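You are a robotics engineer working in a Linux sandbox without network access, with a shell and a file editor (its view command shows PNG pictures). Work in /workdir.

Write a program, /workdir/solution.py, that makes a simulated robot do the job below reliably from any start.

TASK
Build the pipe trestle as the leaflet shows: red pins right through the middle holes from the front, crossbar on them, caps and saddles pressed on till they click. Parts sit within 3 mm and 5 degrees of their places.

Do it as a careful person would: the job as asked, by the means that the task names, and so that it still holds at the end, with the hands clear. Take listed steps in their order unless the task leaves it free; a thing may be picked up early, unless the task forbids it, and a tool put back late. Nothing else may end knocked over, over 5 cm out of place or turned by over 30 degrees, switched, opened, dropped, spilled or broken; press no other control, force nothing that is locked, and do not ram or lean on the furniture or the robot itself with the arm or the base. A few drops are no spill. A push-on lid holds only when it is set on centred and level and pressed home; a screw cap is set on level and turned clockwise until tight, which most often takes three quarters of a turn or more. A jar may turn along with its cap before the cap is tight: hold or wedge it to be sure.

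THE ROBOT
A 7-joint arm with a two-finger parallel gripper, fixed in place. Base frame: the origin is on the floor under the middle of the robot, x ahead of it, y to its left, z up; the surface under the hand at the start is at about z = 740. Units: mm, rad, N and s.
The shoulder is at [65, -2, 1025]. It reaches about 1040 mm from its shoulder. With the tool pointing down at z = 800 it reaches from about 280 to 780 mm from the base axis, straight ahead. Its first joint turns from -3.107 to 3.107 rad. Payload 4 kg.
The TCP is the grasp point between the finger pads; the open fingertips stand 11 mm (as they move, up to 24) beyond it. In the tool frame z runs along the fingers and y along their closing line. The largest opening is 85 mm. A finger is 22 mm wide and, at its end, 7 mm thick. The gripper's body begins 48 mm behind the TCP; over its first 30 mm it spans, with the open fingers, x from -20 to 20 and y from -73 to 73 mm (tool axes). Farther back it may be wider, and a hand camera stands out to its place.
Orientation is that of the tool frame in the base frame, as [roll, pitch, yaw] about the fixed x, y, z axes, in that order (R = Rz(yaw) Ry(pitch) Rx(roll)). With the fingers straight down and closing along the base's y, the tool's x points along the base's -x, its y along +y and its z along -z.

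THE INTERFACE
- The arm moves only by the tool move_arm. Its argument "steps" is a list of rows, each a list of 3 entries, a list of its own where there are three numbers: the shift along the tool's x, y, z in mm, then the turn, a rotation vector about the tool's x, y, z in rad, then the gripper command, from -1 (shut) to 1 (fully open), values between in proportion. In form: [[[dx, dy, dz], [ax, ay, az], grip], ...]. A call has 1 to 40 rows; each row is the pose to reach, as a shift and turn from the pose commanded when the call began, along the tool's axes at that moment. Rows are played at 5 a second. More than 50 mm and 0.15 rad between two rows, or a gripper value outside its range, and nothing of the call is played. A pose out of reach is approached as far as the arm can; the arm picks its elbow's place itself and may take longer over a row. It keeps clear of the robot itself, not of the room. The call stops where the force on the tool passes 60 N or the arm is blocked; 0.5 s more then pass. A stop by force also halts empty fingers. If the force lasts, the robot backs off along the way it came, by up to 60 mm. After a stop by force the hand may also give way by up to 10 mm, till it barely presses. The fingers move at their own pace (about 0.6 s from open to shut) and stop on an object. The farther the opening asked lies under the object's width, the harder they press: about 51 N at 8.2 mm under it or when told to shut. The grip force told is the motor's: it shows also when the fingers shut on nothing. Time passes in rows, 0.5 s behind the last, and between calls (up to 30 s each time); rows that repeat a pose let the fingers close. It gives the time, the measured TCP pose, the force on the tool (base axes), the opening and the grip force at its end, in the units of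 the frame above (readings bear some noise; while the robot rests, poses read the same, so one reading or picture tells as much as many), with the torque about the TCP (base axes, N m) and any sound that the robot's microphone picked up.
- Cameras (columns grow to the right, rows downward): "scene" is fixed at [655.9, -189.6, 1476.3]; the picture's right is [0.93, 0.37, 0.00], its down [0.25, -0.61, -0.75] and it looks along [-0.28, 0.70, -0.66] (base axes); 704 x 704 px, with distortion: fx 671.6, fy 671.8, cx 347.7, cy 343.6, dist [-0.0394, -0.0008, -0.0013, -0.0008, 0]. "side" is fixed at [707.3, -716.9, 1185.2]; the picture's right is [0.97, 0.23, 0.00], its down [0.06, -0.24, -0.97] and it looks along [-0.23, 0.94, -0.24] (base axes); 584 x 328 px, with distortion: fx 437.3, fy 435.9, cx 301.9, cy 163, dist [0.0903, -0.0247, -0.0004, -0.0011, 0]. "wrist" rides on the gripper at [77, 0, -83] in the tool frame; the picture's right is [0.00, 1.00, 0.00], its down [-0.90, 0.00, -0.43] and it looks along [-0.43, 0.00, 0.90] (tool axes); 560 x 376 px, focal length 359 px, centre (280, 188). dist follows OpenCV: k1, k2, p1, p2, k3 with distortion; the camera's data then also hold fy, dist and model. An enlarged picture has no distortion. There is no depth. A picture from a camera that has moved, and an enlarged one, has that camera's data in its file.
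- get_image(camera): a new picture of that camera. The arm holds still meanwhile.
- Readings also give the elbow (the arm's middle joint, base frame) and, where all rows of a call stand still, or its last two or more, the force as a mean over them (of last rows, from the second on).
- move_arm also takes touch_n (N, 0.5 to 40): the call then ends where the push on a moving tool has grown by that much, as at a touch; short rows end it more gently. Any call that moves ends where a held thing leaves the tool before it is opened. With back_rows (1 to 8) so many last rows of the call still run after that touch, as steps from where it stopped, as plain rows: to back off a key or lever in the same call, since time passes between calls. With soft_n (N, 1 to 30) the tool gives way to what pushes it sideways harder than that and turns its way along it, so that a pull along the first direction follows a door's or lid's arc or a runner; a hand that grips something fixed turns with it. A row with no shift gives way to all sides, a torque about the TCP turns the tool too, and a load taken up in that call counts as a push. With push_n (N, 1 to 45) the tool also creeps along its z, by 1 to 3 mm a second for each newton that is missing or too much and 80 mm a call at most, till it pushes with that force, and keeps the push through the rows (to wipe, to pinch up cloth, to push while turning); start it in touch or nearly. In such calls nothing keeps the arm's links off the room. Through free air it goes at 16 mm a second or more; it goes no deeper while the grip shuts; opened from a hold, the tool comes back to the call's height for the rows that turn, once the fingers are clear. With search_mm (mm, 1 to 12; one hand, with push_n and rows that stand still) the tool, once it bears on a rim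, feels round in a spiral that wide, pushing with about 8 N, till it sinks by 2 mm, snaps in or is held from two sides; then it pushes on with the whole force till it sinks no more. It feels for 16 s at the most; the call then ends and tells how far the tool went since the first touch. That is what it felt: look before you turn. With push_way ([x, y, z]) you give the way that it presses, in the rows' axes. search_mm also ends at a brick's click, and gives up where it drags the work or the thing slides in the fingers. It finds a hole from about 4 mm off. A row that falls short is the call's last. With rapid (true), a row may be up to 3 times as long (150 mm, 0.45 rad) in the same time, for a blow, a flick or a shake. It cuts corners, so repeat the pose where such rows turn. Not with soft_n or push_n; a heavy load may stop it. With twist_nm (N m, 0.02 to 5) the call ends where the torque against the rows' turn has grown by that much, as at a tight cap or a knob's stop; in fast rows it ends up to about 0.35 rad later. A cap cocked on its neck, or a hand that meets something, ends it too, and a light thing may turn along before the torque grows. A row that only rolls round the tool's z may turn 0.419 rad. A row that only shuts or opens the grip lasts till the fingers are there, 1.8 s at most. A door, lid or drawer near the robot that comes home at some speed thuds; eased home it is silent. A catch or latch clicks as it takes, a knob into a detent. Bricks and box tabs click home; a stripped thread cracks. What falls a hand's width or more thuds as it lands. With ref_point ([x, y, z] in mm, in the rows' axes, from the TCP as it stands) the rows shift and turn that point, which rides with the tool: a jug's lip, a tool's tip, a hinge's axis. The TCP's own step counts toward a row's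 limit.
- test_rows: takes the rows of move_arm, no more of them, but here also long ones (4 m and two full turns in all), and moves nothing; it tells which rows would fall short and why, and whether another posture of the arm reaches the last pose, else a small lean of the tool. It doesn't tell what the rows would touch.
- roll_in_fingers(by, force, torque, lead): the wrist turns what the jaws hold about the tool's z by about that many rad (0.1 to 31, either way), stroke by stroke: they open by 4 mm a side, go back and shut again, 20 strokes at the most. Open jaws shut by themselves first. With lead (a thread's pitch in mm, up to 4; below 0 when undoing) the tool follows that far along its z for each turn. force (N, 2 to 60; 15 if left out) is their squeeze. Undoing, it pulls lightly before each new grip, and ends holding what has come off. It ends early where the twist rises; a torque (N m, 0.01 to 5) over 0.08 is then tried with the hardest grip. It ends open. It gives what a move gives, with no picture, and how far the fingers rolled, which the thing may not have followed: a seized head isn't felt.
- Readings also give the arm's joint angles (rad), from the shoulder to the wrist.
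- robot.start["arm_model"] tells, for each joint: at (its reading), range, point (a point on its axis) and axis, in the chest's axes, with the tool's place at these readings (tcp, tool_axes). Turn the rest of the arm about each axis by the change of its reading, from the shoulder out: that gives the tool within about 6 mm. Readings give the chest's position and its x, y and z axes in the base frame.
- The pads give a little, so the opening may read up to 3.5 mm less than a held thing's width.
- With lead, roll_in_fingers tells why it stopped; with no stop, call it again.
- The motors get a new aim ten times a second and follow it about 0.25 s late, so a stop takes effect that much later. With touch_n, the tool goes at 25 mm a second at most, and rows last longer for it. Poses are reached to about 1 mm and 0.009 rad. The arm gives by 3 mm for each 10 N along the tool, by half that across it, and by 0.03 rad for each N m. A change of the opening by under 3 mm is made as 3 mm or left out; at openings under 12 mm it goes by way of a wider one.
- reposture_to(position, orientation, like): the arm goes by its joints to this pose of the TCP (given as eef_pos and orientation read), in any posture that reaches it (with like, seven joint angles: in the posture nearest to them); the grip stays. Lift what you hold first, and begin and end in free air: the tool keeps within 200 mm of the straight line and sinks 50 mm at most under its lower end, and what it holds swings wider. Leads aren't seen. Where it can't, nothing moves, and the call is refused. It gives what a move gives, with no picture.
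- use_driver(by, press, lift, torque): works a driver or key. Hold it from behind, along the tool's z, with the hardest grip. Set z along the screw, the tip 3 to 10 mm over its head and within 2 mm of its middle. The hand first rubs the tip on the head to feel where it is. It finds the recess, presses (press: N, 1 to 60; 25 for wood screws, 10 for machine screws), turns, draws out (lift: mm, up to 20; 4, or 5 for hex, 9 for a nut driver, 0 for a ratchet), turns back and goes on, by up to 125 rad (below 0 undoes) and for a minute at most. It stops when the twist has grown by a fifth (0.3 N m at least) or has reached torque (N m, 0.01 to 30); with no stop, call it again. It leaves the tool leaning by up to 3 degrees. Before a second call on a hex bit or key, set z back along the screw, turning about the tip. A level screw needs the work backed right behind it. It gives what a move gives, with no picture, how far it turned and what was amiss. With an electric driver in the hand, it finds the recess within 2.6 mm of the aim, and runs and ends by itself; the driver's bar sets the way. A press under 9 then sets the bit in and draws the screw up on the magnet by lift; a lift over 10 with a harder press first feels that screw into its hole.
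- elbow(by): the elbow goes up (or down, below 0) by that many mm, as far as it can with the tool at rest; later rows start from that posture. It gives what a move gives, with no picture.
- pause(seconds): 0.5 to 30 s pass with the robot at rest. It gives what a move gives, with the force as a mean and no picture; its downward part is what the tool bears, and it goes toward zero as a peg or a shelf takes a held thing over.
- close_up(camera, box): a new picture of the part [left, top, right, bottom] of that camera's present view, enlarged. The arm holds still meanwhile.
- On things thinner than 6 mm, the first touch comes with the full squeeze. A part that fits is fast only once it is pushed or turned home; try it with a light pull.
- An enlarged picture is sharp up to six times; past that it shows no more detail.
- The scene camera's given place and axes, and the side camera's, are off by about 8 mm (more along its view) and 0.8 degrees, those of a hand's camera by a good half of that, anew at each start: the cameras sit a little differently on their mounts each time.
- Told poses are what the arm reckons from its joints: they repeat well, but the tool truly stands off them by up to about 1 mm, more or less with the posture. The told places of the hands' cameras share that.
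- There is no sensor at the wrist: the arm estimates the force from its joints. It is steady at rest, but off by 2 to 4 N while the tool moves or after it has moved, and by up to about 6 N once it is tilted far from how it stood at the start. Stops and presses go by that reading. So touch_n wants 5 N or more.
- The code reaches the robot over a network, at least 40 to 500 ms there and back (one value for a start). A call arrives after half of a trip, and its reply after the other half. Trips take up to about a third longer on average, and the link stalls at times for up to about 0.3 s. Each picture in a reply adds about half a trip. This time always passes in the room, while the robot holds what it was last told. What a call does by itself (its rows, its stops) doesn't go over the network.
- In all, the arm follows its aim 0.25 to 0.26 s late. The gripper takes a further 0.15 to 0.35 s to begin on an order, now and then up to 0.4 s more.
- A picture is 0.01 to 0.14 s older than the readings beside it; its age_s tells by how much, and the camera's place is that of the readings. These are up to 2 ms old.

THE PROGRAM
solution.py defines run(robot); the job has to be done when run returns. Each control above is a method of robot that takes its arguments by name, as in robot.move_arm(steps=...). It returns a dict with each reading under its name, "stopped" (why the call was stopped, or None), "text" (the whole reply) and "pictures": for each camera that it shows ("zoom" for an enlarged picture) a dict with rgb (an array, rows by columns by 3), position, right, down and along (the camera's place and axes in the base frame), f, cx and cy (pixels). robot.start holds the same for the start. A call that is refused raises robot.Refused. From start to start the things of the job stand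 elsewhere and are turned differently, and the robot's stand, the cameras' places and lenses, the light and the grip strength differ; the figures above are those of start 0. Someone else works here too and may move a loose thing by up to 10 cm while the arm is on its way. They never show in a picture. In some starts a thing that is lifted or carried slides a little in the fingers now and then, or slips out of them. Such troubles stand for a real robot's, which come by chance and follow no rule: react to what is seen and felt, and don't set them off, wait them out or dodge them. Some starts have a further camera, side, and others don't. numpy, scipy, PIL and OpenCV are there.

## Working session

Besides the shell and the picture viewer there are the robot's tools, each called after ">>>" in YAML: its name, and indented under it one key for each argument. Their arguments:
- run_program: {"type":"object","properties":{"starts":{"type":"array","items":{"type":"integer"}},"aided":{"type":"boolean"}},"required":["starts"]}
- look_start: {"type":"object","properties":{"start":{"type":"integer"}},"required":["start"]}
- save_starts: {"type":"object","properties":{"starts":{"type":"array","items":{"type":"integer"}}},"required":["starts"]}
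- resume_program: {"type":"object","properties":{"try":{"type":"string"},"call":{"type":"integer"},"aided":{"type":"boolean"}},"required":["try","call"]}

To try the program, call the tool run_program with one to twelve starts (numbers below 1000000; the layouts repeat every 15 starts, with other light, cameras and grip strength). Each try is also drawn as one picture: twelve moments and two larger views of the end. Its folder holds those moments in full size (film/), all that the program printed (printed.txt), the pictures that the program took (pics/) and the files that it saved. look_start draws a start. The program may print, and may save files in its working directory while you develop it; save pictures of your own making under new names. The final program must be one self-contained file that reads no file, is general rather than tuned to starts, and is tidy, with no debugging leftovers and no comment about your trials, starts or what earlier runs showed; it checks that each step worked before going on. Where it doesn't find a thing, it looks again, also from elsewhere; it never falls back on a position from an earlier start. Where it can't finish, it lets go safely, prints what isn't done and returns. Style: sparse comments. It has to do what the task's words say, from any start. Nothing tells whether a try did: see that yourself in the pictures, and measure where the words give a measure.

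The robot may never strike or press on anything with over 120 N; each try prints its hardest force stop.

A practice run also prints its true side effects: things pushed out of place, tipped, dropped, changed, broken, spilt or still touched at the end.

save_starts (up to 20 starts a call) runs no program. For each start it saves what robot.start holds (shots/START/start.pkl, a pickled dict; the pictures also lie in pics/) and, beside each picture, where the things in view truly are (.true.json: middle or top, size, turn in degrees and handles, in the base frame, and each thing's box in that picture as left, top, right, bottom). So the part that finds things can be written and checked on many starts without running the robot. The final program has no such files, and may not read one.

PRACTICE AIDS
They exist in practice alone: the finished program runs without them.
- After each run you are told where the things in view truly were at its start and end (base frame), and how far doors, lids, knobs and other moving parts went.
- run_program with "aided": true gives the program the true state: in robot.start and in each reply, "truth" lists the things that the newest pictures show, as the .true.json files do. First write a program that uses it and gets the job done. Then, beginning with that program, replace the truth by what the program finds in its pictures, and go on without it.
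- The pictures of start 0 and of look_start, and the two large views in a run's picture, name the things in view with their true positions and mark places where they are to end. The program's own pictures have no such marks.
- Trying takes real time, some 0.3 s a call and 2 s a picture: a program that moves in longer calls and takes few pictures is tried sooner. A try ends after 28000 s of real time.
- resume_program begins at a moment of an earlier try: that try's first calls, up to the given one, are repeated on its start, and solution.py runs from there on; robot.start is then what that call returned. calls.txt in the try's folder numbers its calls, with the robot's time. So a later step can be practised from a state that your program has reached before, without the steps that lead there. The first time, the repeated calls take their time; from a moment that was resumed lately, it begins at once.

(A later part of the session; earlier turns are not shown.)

View /tmp/m0.png

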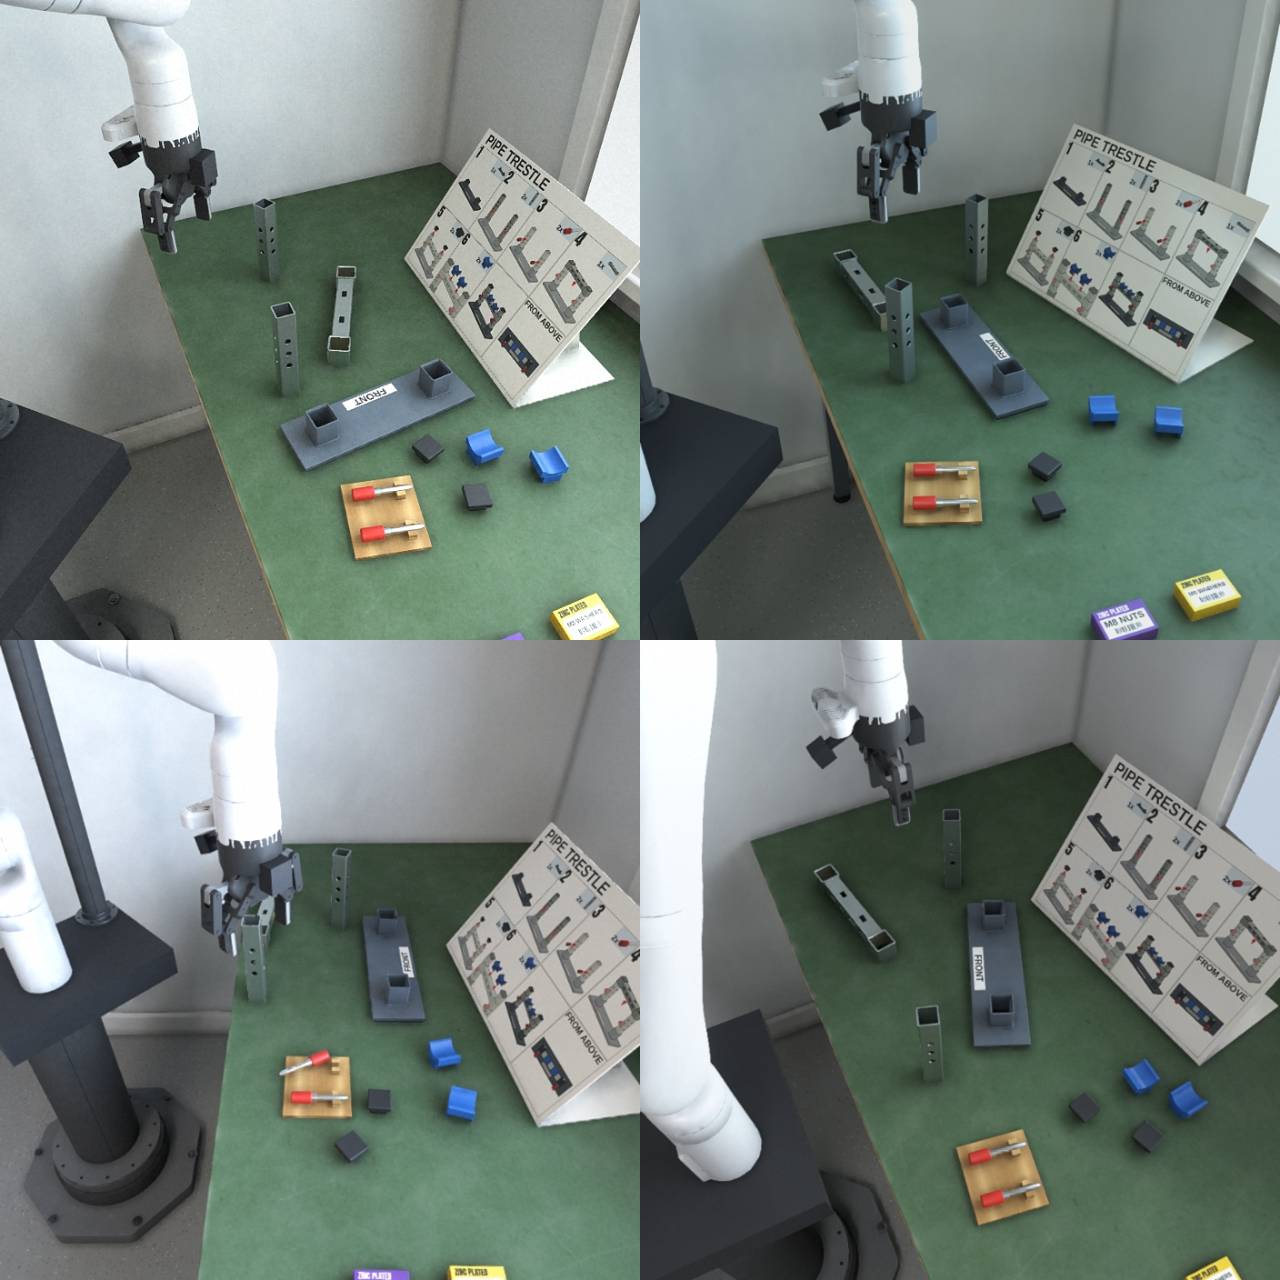

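View /tmp/m1.png

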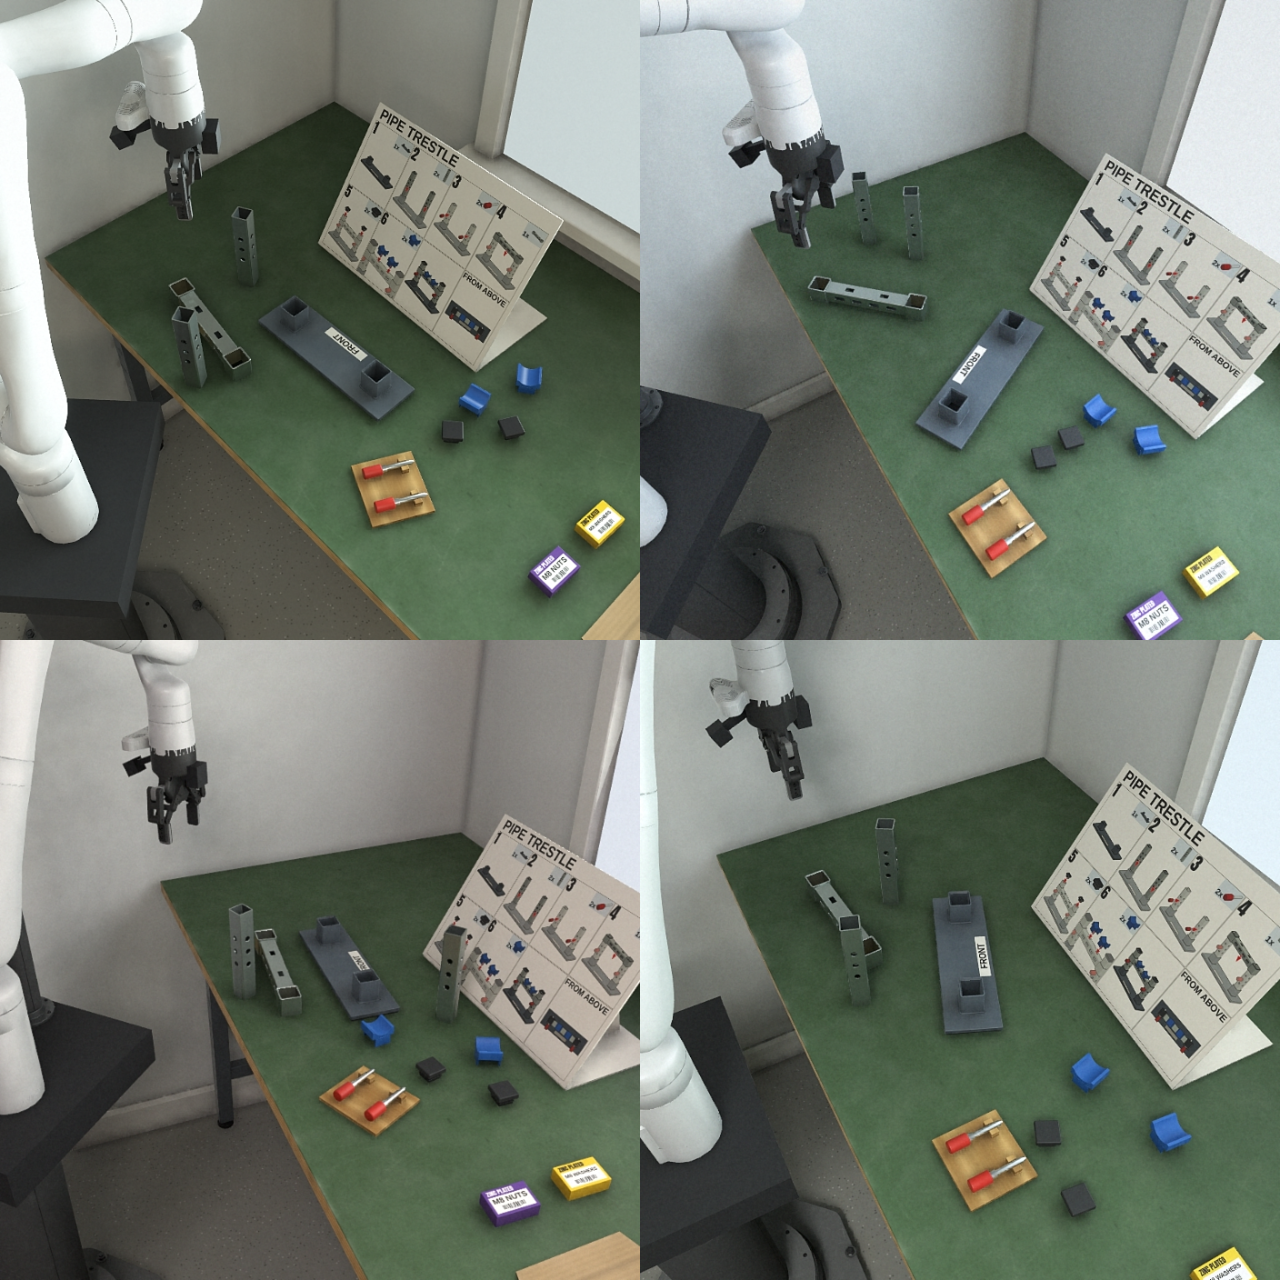

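View /tmp/m2.png

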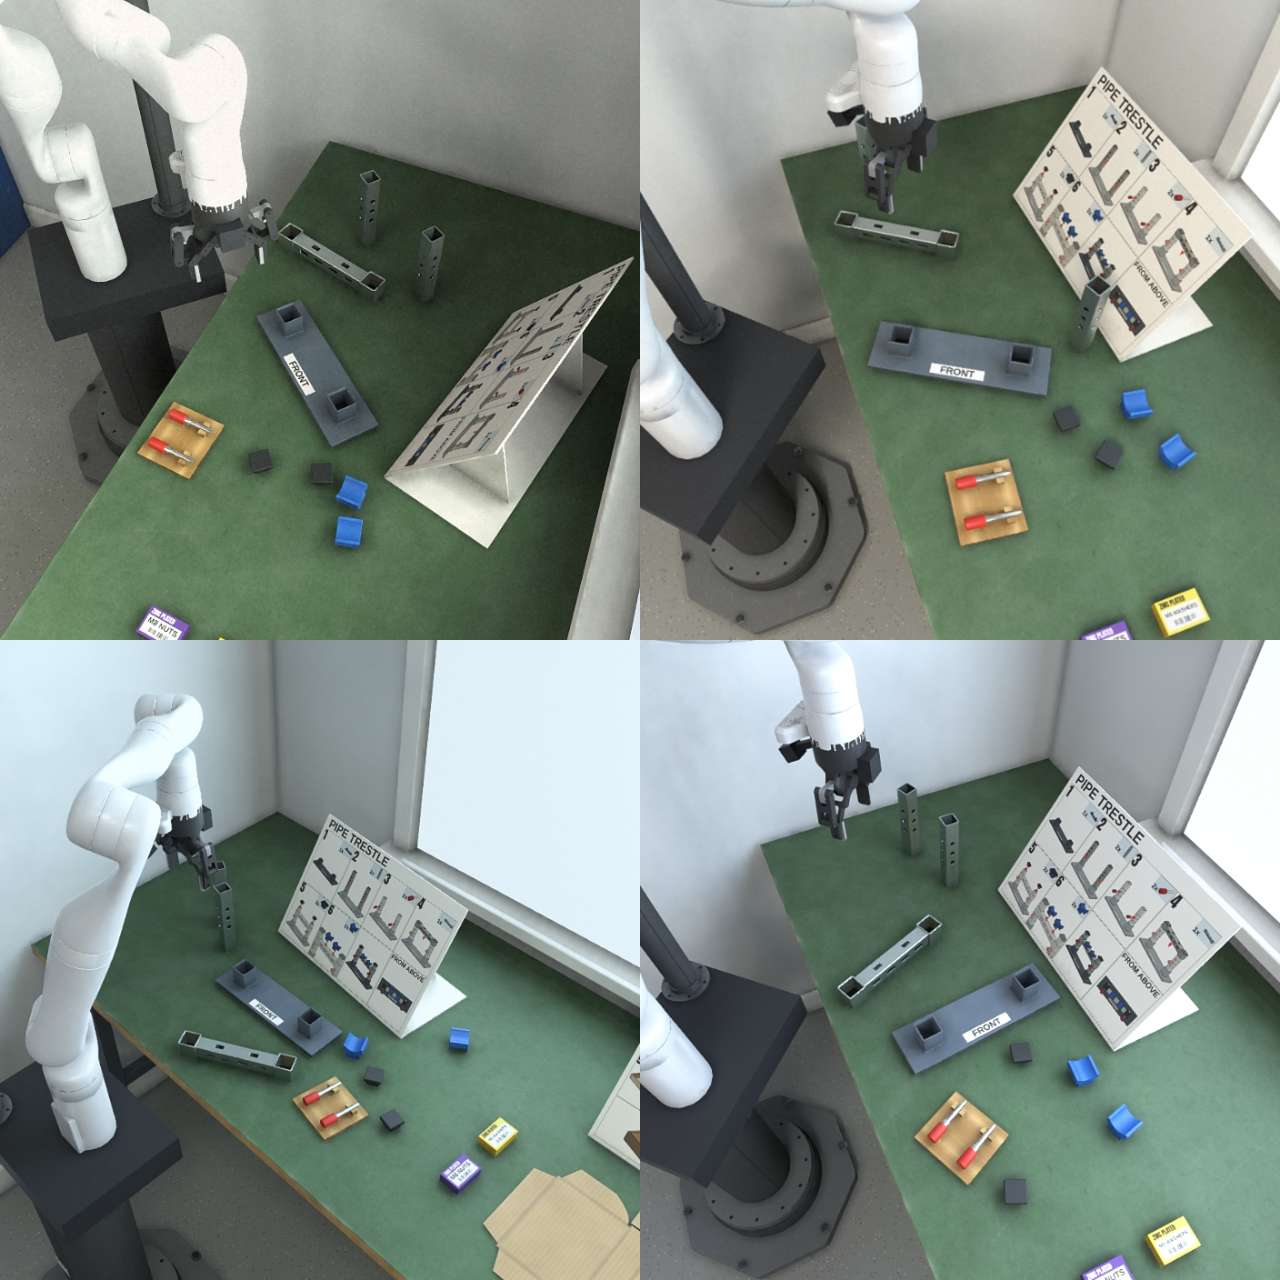

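View /tmp/m3.png

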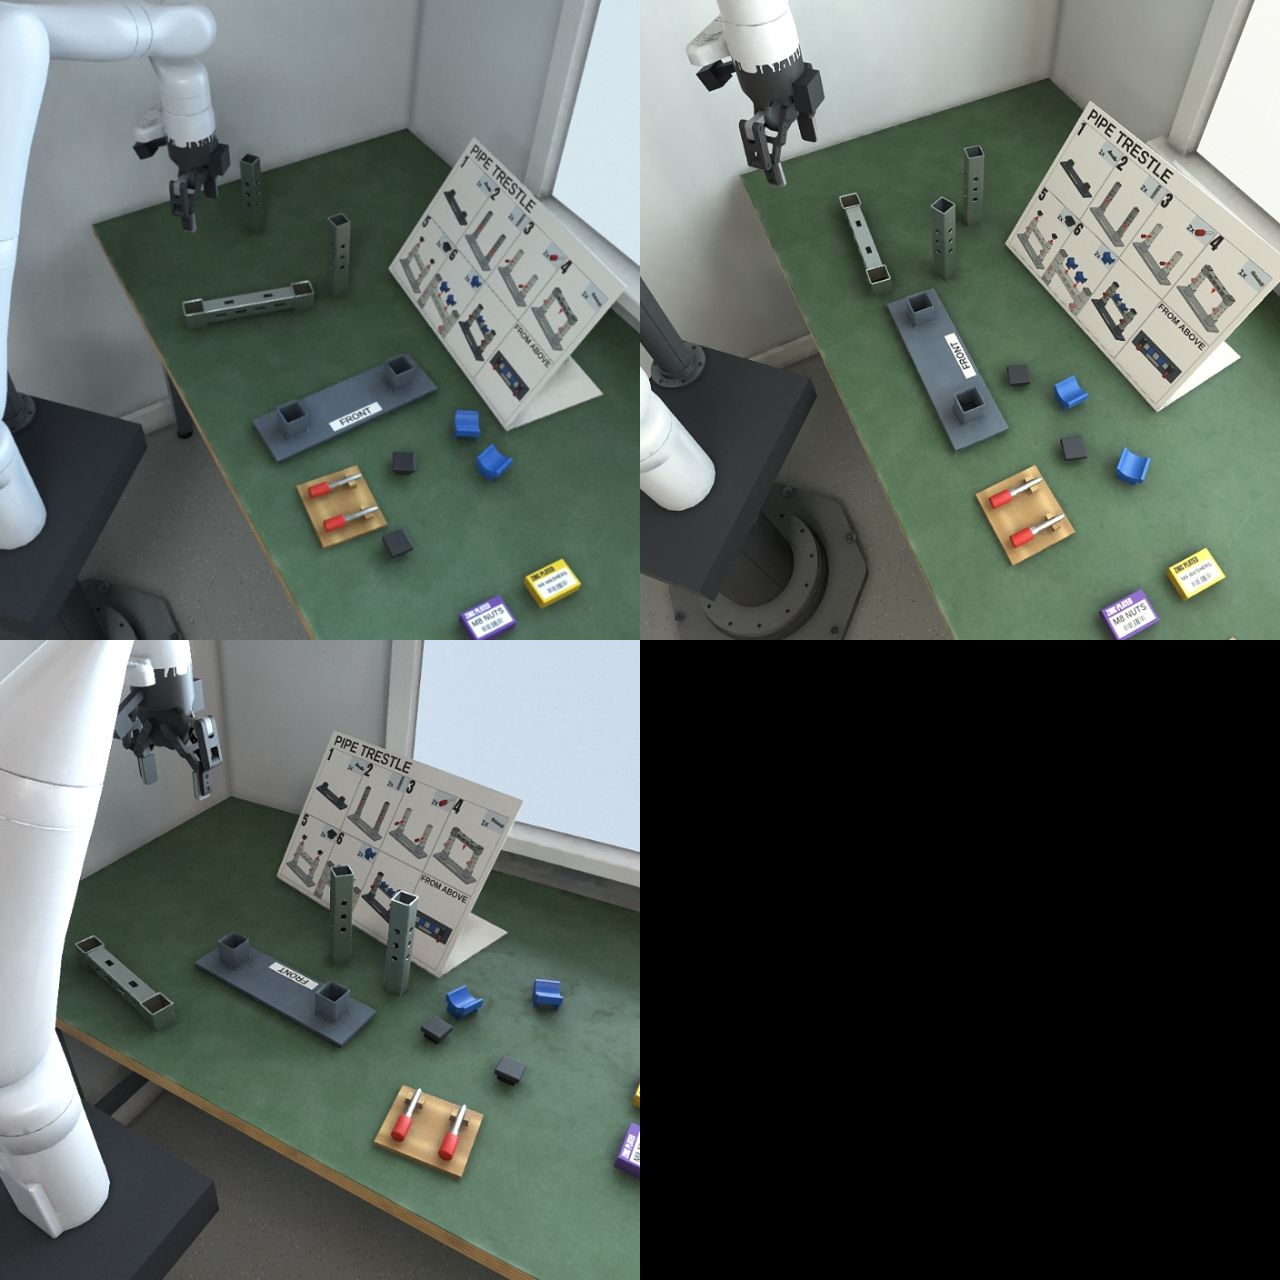

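```bash
cd /workdir; cat > solution.py <<'E'
import numpy as np, pickle
def run(robot):
    print(robot.start.keys())
    print(robot.start.get('truth'))
    for box in [(440,130,704,450),(490,140,620,270),(560,200,704,350),(440,220,580,380),(520,310,640,430),(300,385,530,525),(270,210,320,320),(290,325,345,445),(340,285,410,410),(370,515,480,625),(445,465,635,570)]:
        r=robot.close_up(camera='scene',box=list(box))
        print(r.keys(), {k:(v if k!='rgb' else v.shape) for k,v in r['pictures']['zoom'].items()})
    print(r['text'])
    for box in [(230,130,320,230),(300,195,450,270)]:
        r=robot.close_up(camera='side',box=list(box))
    r=robot.close_up(camera='wrist',box=[200,200,400,376])
    print({k:(v if k!='rgb' else v.shape) for k,v in r['pictures']['zoom'].items()})
    r=robot.move_arm(steps=[[[0,0,-20],[0,0,0],1]])
    print(r['text'], r['pictures'].keys())
    r=robot.test_rows(steps=[[[500,0,-20],[0,0,0],1],[[-700,0,-20],[0,0,0],1]])
    print(r)
    print(dir(robot))
E
```

```text
(no output)
```

>>> run_program:
  starts: [0]
  aided: true

```text
start 0: the program ran to its end; ended at 2 s after 16 calls; force stops 0; side effects: none; picture: runs/002_start0/film.png
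truly, at the start (base frame, mm): trestle foot middle [503.0, 413.0, 767.0], turned -131.0 degrees; sleeved crossbar middle [372.0, 602.0, 758.0], turned -73.0 degrees; trestle post middle [349.0, 409.0, 825.0], turned -137.0 degrees; locking pin middle [552.0, 274.0, 755.0], turned -59.0 degrees; trestle post middle [191.0, 669.0, 825.0], turned -108.0 degrees; locking pin middle [582.0, 223.0, 755.0], turned -59.0 degrees; post cap middle [592.0, 366.0, 750.0], turned -29.0 degrees; pipe saddle middle [667.0, 394.0, 755.0], turned -46.0 degrees; post cap middle [674.0, 313.0, 750.0], turned 116.0 degrees; pipe saddle middle [756.0, 399.0, 755.0], turned -146.0 degrees
truly, at the end (base frame, mm): trestle foot middle [503.0, 413.0, 767.0], turned -131.0 degrees; sleeved crossbar middle [372.0, 602.0, 758.0], turned -73.0 degrees; trestle post middle [349.0, 409.0, 825.0], turned -137.0 degrees; locking pin middle [552.0, 274.0, 755.0], turned -59.0 degrees; trestle post middle [191.0, 669.0, 825.0], turned -108.0 degrees; locking pin middle [582.0, 223.0, 755.0], turned -59.0 degrees; post cap middle [592.0, 366.0, 750.0], turned -29.0 degrees; pipe saddle middle [667.0, 394.0, 755.0], turned -46.0 degrees; post cap middle [674.0, 313.0, 750.0], turned 116.0 degrees; pipe saddle middle [756.0, 399.0, 755.0], turned -146.0 degrees
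21, -0.082, 1.508, 0.028, 1.312, 1.887]
elbow: [115.9, 119.8, 1424.1]
joints allow a turn about the tool's z of: [4.014, -1.222]
chest position: [-0.0, -0.1, 1025.0]
chest axes: [[1.0, 0.0, 0.0], [0.0, 1.0, 0.0], [0.0, 0.0, 1.0]] dict_keys([])
{'stopped': None, 'text': 'would fall short: row 2 (row 2: joint 4, 6 at its end (1 is at the shoulder); short by 339.0 mm and 0.0 rad; no clear posture reaches the last pose from here)', 'would fall short': 'row 2 (row 2: joint 4, 6 at its end (1 is at the shoulder); short by 339.0 mm and 0.0 rad; no clear posture reaches the last pose from here)', 'truth': [{'name': 'trestle foot', 'centre': [503.0, 413.0, 767.0], 'size': [300.0, 90.0, 54.0], 'yaw': -131.0, 'tilt': 0, 'foot_top_z': [740.0, 794.0]}, {'name': 'sleeved crossbar', 'centre': [372.0, 602.0, 758.0], 'size': [237.0, 37.0, 36.0], 'yaw': -73.0, 'tilt': 0, 'foot_top_z': [740.0, 776.0]}, {'name': 'trestle post', 'centre': [349.0, 409.0, 825.0], 'size': [30.0, 30.0, 170.0], 'yaw': -137.0, 'tilt': 0, 'foot_top_z': [740.0, 910.0]}, {'name': 'locking pin', 'centre': [552.0, 274.0, 755.0], 'size': [18.0, 83.0, 18.0], 'yaw': -59.0, 'tilt': 0, 'foot_top_z': [746.0, 764.0]}, {'name': 'trestle post', 'centre': [191.0, 669.0, 825.0], 'size': [30.0, 30.0, 170.0], 'yaw': -108.0, 'tilt': 0, 'foot_top_z': [740.0, 910.0]}, {'name': 'locking pin', 'centre': [582.0, 223.0, 755.0], 'size': [18.0, 83.0, 18.0], 'yaw': -59.0, 'tilt': 0, 'foot_top_z': [746.0, 764.0]}, {'name': 'post cap', 'centre': [592.0, 366.0, 750.0], 'size': [34.0, 34.0, 21.0], 'yaw': -29.0, 'tilt': 0, 'foot_top_z': [740.0, 761.0]}, {'name': 'pipe saddle', 'centre': [667.0, 394.0, 755.0], 'size': [40.0, 37.0, 31.0], 'yaw': -46.0, 'tilt': 0, 'foot_top_z': [740.0, 771.0]}, {'name': 'post cap', 'centre': [674.0, 313.0, 750.0], 'size':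 [34.0, 34.0, 21.0], 'yaw': 116.0, 'tilt': 0, 'foot_top_z': [740.0, 761.0]}, {'name': 'pipe saddle', 'centre': [756.0, 399.0, 755.0], 'size': [40.0, 37.0, 31.0], 'yaw': -146.0, 'tilt': 0, 'foot_top_z': [740.0, 771.0]}], 'pictures': {}}
['Refused', '__class__', '__delattr__', '__dict__', '__dir__', '__doc__', '__eq__', '__firstlineno__', '__format__', '__ge__', '__getattr__', '__getattribute__', '__getstate__', '__gt__', '__hash__', '__init__', '__init_subclass__', '__le__', '__lt__', '__module__', '__ne__', '__new__', '__reduce__', '__reduce_ex__', '__repr__', '__setattr__', '__sizeof__', '__static_attributes__', '__str__', '__subclasshook__', '__weakref__', '_answer', '_n', 'start']
```

```bash
cd /workdir; ls -R runs/002_start0; cut -c1-700 runs/002_start0/printed.txt | head -60; cat runs/002_start0/calls.txt
```

```text
runs/002_start0:
calls.txt
film
film.png
pics
printed.txt
solution.py

runs/002_start0/film:
00_0s.png
01_0s.png
02_0s.png
03_0s.png
04_0s.png
05_0s.png
06_2s.png
07_2s.png
08_2s.png
09_2s.png
10_2s.png
11_2s.png

runs/002_start0/pics:
000_scene.json
000_scene.png
000_side.json
000_side.png
000_wrist.json
000_wrist.png
001_zoom.json
001_zoom.png
002_zoom.json
002_zoom.png
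003_zoom.json
003_zoom.png
004_zoom.json
004_zoom.png
005_zoom.json
005_zoom.png
006_zoom.json
006_zoom.png
007_zoom.json
007_zoom.png
008_zoom.json
008_zoom.png
009_zoom.json
009_zoom.png
010_zoom.json
010_zoom.png
011_zoom.json
011_zoom.png
012_zoom.json
012_zoom.png
013_zoom.json
013_zoom.png
014_zoom.json
014_zoom.png
dict_keys(['stopped', 'text', 'time_s', 'eef_pos', 'orientation', 'contact_force', 'moment', 'gripper_width', 'finger_force', 'joint angles', 'elbow', 'chest position', 'chest axes', 'truth', 'pictures', 'arm_model'])
[{'name': 'trestle foot', 'centre': [503.0, 413.0, 767.0], 'size': [300.0, 90.0, 54.0], 'yaw': -131.0, 'tilt': 0, 'foot_top_z': [740.0, 794.0]}, {'name': 'sleeved crossbar', 'centre': [372.0, 602.0, 758.0], 'size': [237.0, 37.0, 36.0], 'yaw': -73.0, 'tilt': 0, 'foot_top_z': [740.0, 776.0]}, {'name': 'trestle post', 'centre': [349.0, 409.0, 825.0], 'size': [30.0, 30.0, 170.0], 'yaw': -137.0, 'tilt': 0, 'foot_top_z': [740.0, 910.0]}, {'name': 'locking pin', 'centre': [552.0, 274.0, 755.0], 'size': [18.0, 83.0, 18.0], 'yaw': -59.0, 'tilt': 0, 'foot_top_z': [746.0, 764.0]}, {'name': 'trestle post', 'centre': [191.0, 669.0, 825.0], 'size': [30.0, 30.0, 170.0], 'yaw': -108.0, 'tilt': 0, 'foot_top_
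dict_keys(['stopped', 'text', '2.17 times; it has an f, cx and cy of its own', 'truth', 'pictures']) {'position': array([ 655.9, -189.6, 1476.3]), 'right': array([0.9271, 0.3748, 0.    ]), 'down': array([ 0.2464, -0.6094, -0.7536]), 'along': array([-0.2825,  0.6987, -0.6573]), 'f': 1456.4, 'cx': -107.6, 'cy': 469.5, 'age_s': 0.119, 'rgb': (704, 704, 3)}
dict_keys(['stopped', 'text', '5.31 times; it has an f, cx and cy of its own', 'truth', 'pictures']) {'position': array([ 655.9, -189.6, 1476.3]), 'right': array([0.9271, 0.3748, 0.    ]), 'down': array([ 0.2464, -0.6094, -0.7536]), 'along': array([-0.2825,  0.6987, -0.6573]), 'f': 3565.8, 'cx': -757.4, 'cy': 1092.7, 'age_s': 0.066, 'rgb': (704, 704, 3)}
dict_keys(['stopped', 'text', '4.63 times; it has an f, cx and cy of its own', 'truth', 'pictures']) {'position': array([ 655.9, -189.6, 1476.3]), 'right': array([0.9271, 0.3748, 0.    ]), 'down': array([ 0.2464, -0.6094, -0.7536]), 'along': array([-0.2825,  0.6987, -0.6573]), 'f': 3110.9, 'cx': -979.1, 'cy': 672.8, 'age_s': 0.089, 'rgb': (704, 704, 3)}
dict_keys(['stopped', 'text', '4.37 times; it has an f, cx and cy of its own', 'truth', 'pictures']) {'position': array([ 655.9, -189.6, 1476.3]), 'right': array([0.9271, 0.3748, 0.    ]), 'down': array([ 0.2464, -0.6094, -0.7536]), 'along': array([-0.2825,  0.6987, -0.6573]), 'f': 2938.2, 'cx': -361.6, 'cy': 543.2, 'age_s': 0.103, 'rgb': (704, 704, 3)}
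dict_keys(['stopped', 'text', '5.76 times; it has an f, cx and cy of its own', 'truth', 'pictures']) {'position': array([ 655.9, -189.6, 1476.3]), 'right': array([0.9271, 0.3748, 0.    ]), 'down': array([ 0.2464, -0.6094, -0.7536]), 'along': array([-0.2825,  0.6987, -0.6573]), 'f': 3865.8, 'cx': -994.9, 'cy': 197.4, 'age_s': 0.07, 'rgb': (704, 704, 3)}
dict_keys(['stopped', 'text', '3.04 times; it has an f, cx and cy of its own', 'truth', 'pictures']) {'position': array([ 655.9, -189.6, 1476.3]), 'right': array([0.9271, 0.3748, 0.    ]), 'down': array([ 0.2464, -0.6094, -0.7536]), 'along': array([-0.2825,  0.6987, -0.6573]), 'f': 2043.0, 'cx': 145.3, 'cy': 10.9, 'age_s': 0.083, 'rgb': (704, 704, 3)}
dict_keys(['stopped', 'text', '6.39 times; it has an f, cx and cy of its own', 'truth', 'pictures']) {'position': array([ 655.9, -189.6, 1476.3]), 'right': array([0.9271, 0.3748, 0.    ]), 'down': array([ 0.2464, -0.6094, -0.7536]), 'along': array([-0.2825,  0.6987, -0.6573]), 'f': 4292.8, 'cx': 688.9, 'cy': 854.5, 'age_s': 0.107, 'rgb': (704, 704, 3)}
dict_keys(['stopped', 'text', '5.86 times; it has an f, cx and cy of its own', 'truth', 'pictures']) {'position': array([ 655.9, -189.6, 1476.3]), 'right': array([0.9271, 0.3748, 0.    ]), 'down': array([ 0.2464, -0.6094, -0.7536]), 'along': array([-0.2825,  0.6987, -0.6573]), 'f': 3934.2, 'cx': 529.0, 'cy': 109.0, 'age_s': 0.074, 'rgb': (704, 704, 3)}
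dict_keys(['stopped', 'text', '5.63 times; it has an f, cx and cy of its own', 'truth', 'pictures']) {'position': array([ 655.9, -189.6, 1476.3]), 'right': array([0.9271, 0.3748, 0.    ]), 'down': array([ 0.2464, -0.6094, -0.7536]), 'along': array([-0.2825,  0.6987, -0.6573]), 'f': 3779.1, 'cx': 198.3, 'cy': 329.7, 'age_s': 0.087, 'rgb': (704, 704, 3)}
dict_keys(['stopped', 'text', '6.27 times; it has an f, cx and cy of its own', 'truth', 'pictures']) {'position': array([ 655.9, -189.6, 1476.3]), 'right': array([0.9271, 0.3748, 0.    ]), 'down': array([ 0.2464, -0.6094, -0.7536]), 'along': array([-0.2825,  0.6987, -0.6573]), 'f': 4208.2, 'cx': -137.3, 'cy': -1077.7, 'age_s': 0.111, 'rgb': (704, 704, 3)}
dict_keys(['stopped', 'text', '3.63 times; it has an f, cx and cy of its own', 'truth', 'pictures']) {'position': array([ 655.9, -189.6, 1476.3]), 'right': array([0.9271, 0.3748, 0.    ]), 'down': array([ 0.2464, -0.6094, -0.7536]), 'along': array([-0.2825,  0.6987, -0.6573]), 'f': 2439.3, 'cx': -354.7, 'cy': -286.3, 'age_s': 0.068, 'rgb': (704, 704, 3)}
3.63 times; it has an f, cx and cy of its own
{'position': array([ 127.2,  413.4, 1099. ]), 'right': array([-2.7e-03,  1.0e+00,  8.0e-04]), 'down': array([0.9027, 0.0021, 0.4302]), 'along': array([ 0.4302,  0.0018, -0.9027]), 'f': 767.9, 'cx': 237.3, 'cy': -25.6, 'age_s': 0.029, 'rgb': (376, 560, 3)}
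time_s: 2.0
eef_pos: [204.5, 411.4, 1035.3]
orientation: [3.14, 0.0, -3.14]
contact_force: [1.2, 0.8, -0.8]
moment: [-0.03, 0.26, -0.16]
gripper_width: 85.1
finger_force: 0.0
joint angles: [1.171, 0.321, -0.082, 1.508, 0.028, 1.312, 1.887]
elbow: [115.9, 119.8, 1424.1]
joints allow a turn about the tool's z of: [4.014, -1.222]
chest position: [-0.0, -0.1, 1025.0]
chest axes: [[1.0, 0.0, 0.0], [0.0, 1.0, 0.0], [0.0, 0.0, 1.0]] dict_keys([])
{'stopped': None, 'text': 'would fall short: row 2 (row 2: joint 4, 6 at its end (1 is at the shoulder); short by 339.0 mm and 0.0 rad; no clear posture reaches the last pose from here)', 'would fall short': 'row 2 (row 2: joint 4, 6 at its end (1 is at the shoulder); short by 339.0 mm and 0.0 rad; no clear posture reaches the last pose from here)', 'truth': [{'name': 'trestle foot', 'centre': [503.0, 413.0, 767.0], 'size': [300.0, 90.0, 54.0], 'yaw': -131.0, 'tilt': 0, 'foot_top_z': [740.0, 794.0]}, {'name': 'sleeved crossbar', 'centre': [372.0, 602.0, 758.0], 'size': [237.0, 37.0, 36.0], 'yaw': -73.0, 'tilt': 0, 'foot_top_z': [740.0, 776.0]}, {'name': 'trestle post', 'centre': [349.0, 409.
['Refused', '__class__', '__delattr__', '__dict__', '__dir__', '__doc__', '__eq__', '__firstlineno__', '__format__', '__ge__', '__getattr__', '__getattribute__', '__getstate__', '__gt__', '__hash__', '__init__', '__init_subclass__', '__le__', '__lt__', '__module__', '__ne__', '__new__', '__reduce__', '__reduce_ex__', '__repr__', '__setattr__', '__sizeof__', '__static_attributes__', '__str__', '__subclasshook__', '__weakref__', '_answer', '_n', 'start']
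1 0.1 s close_up
2 0.1 s close_up
3 0.2 s close_up
4 0.3 s close_up
5 0.4 s close_up
6 0.5 s close_up
7 0.6 s close_up
8 0.7 s close_up
9 0.8 s close_up
10 0.8 s close_up
11 0.9 s close_up
12 1.0 s close_up
13 1.1 s close_up
14 1.2 s close_up
15 2.0 s move_arm
16 2.0 s test_rows
```

```bash
cd /workdir; mkdir -p tools; cat > tools/mont.py <<'E'
import sys, cv2, numpy as np
def mont(files,out,cols=2,w=None):
    ims=[cv2.imread(f) if isinstance(f,str) else f for f in files]
    if w: ims=[cv2.resize(i,(w,int(i.shape[0]*w/i.shape[1])),interpolation=cv2.INTER_AREA if w<i.shape[1] else cv2.INTER_CUBIC) for i in ims]
    H=max(i.shape[0] for i in ims); W=max(i.shape[1] for i in ims)
    rows=(len(ims)+cols-1)//cols
    M=np.zeros((rows*H,cols*W,3),np.uint8)
    for k,i in enumerate(ims):
        r,c=divmod(k,cols); M[r*H:r*H+i.shape[0],c*W:c*W+i.shape[1]]=i
    cv2.imwrite(out,M)
if __name__=='__main__':
    mont(sys.argv[4:],sys.argv[1],int(sys.argv[2]),int(sys.argv[3]) or None)
E
P=runs/002_start0/pics; python3 tools/mont.py /tmp/a.png 2 0 $P/00[2-5]_zoom.png;  python3 tools/mont.py /tmp/b.png 2 0 $P/006_zoom.png $P/00[89]_zoom.png $P/010_zoom.png; python3 tools/mont.py /tmp/c.png 2 0 $P/01[1-4]_zoom.png
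```

```text
(no output)
```

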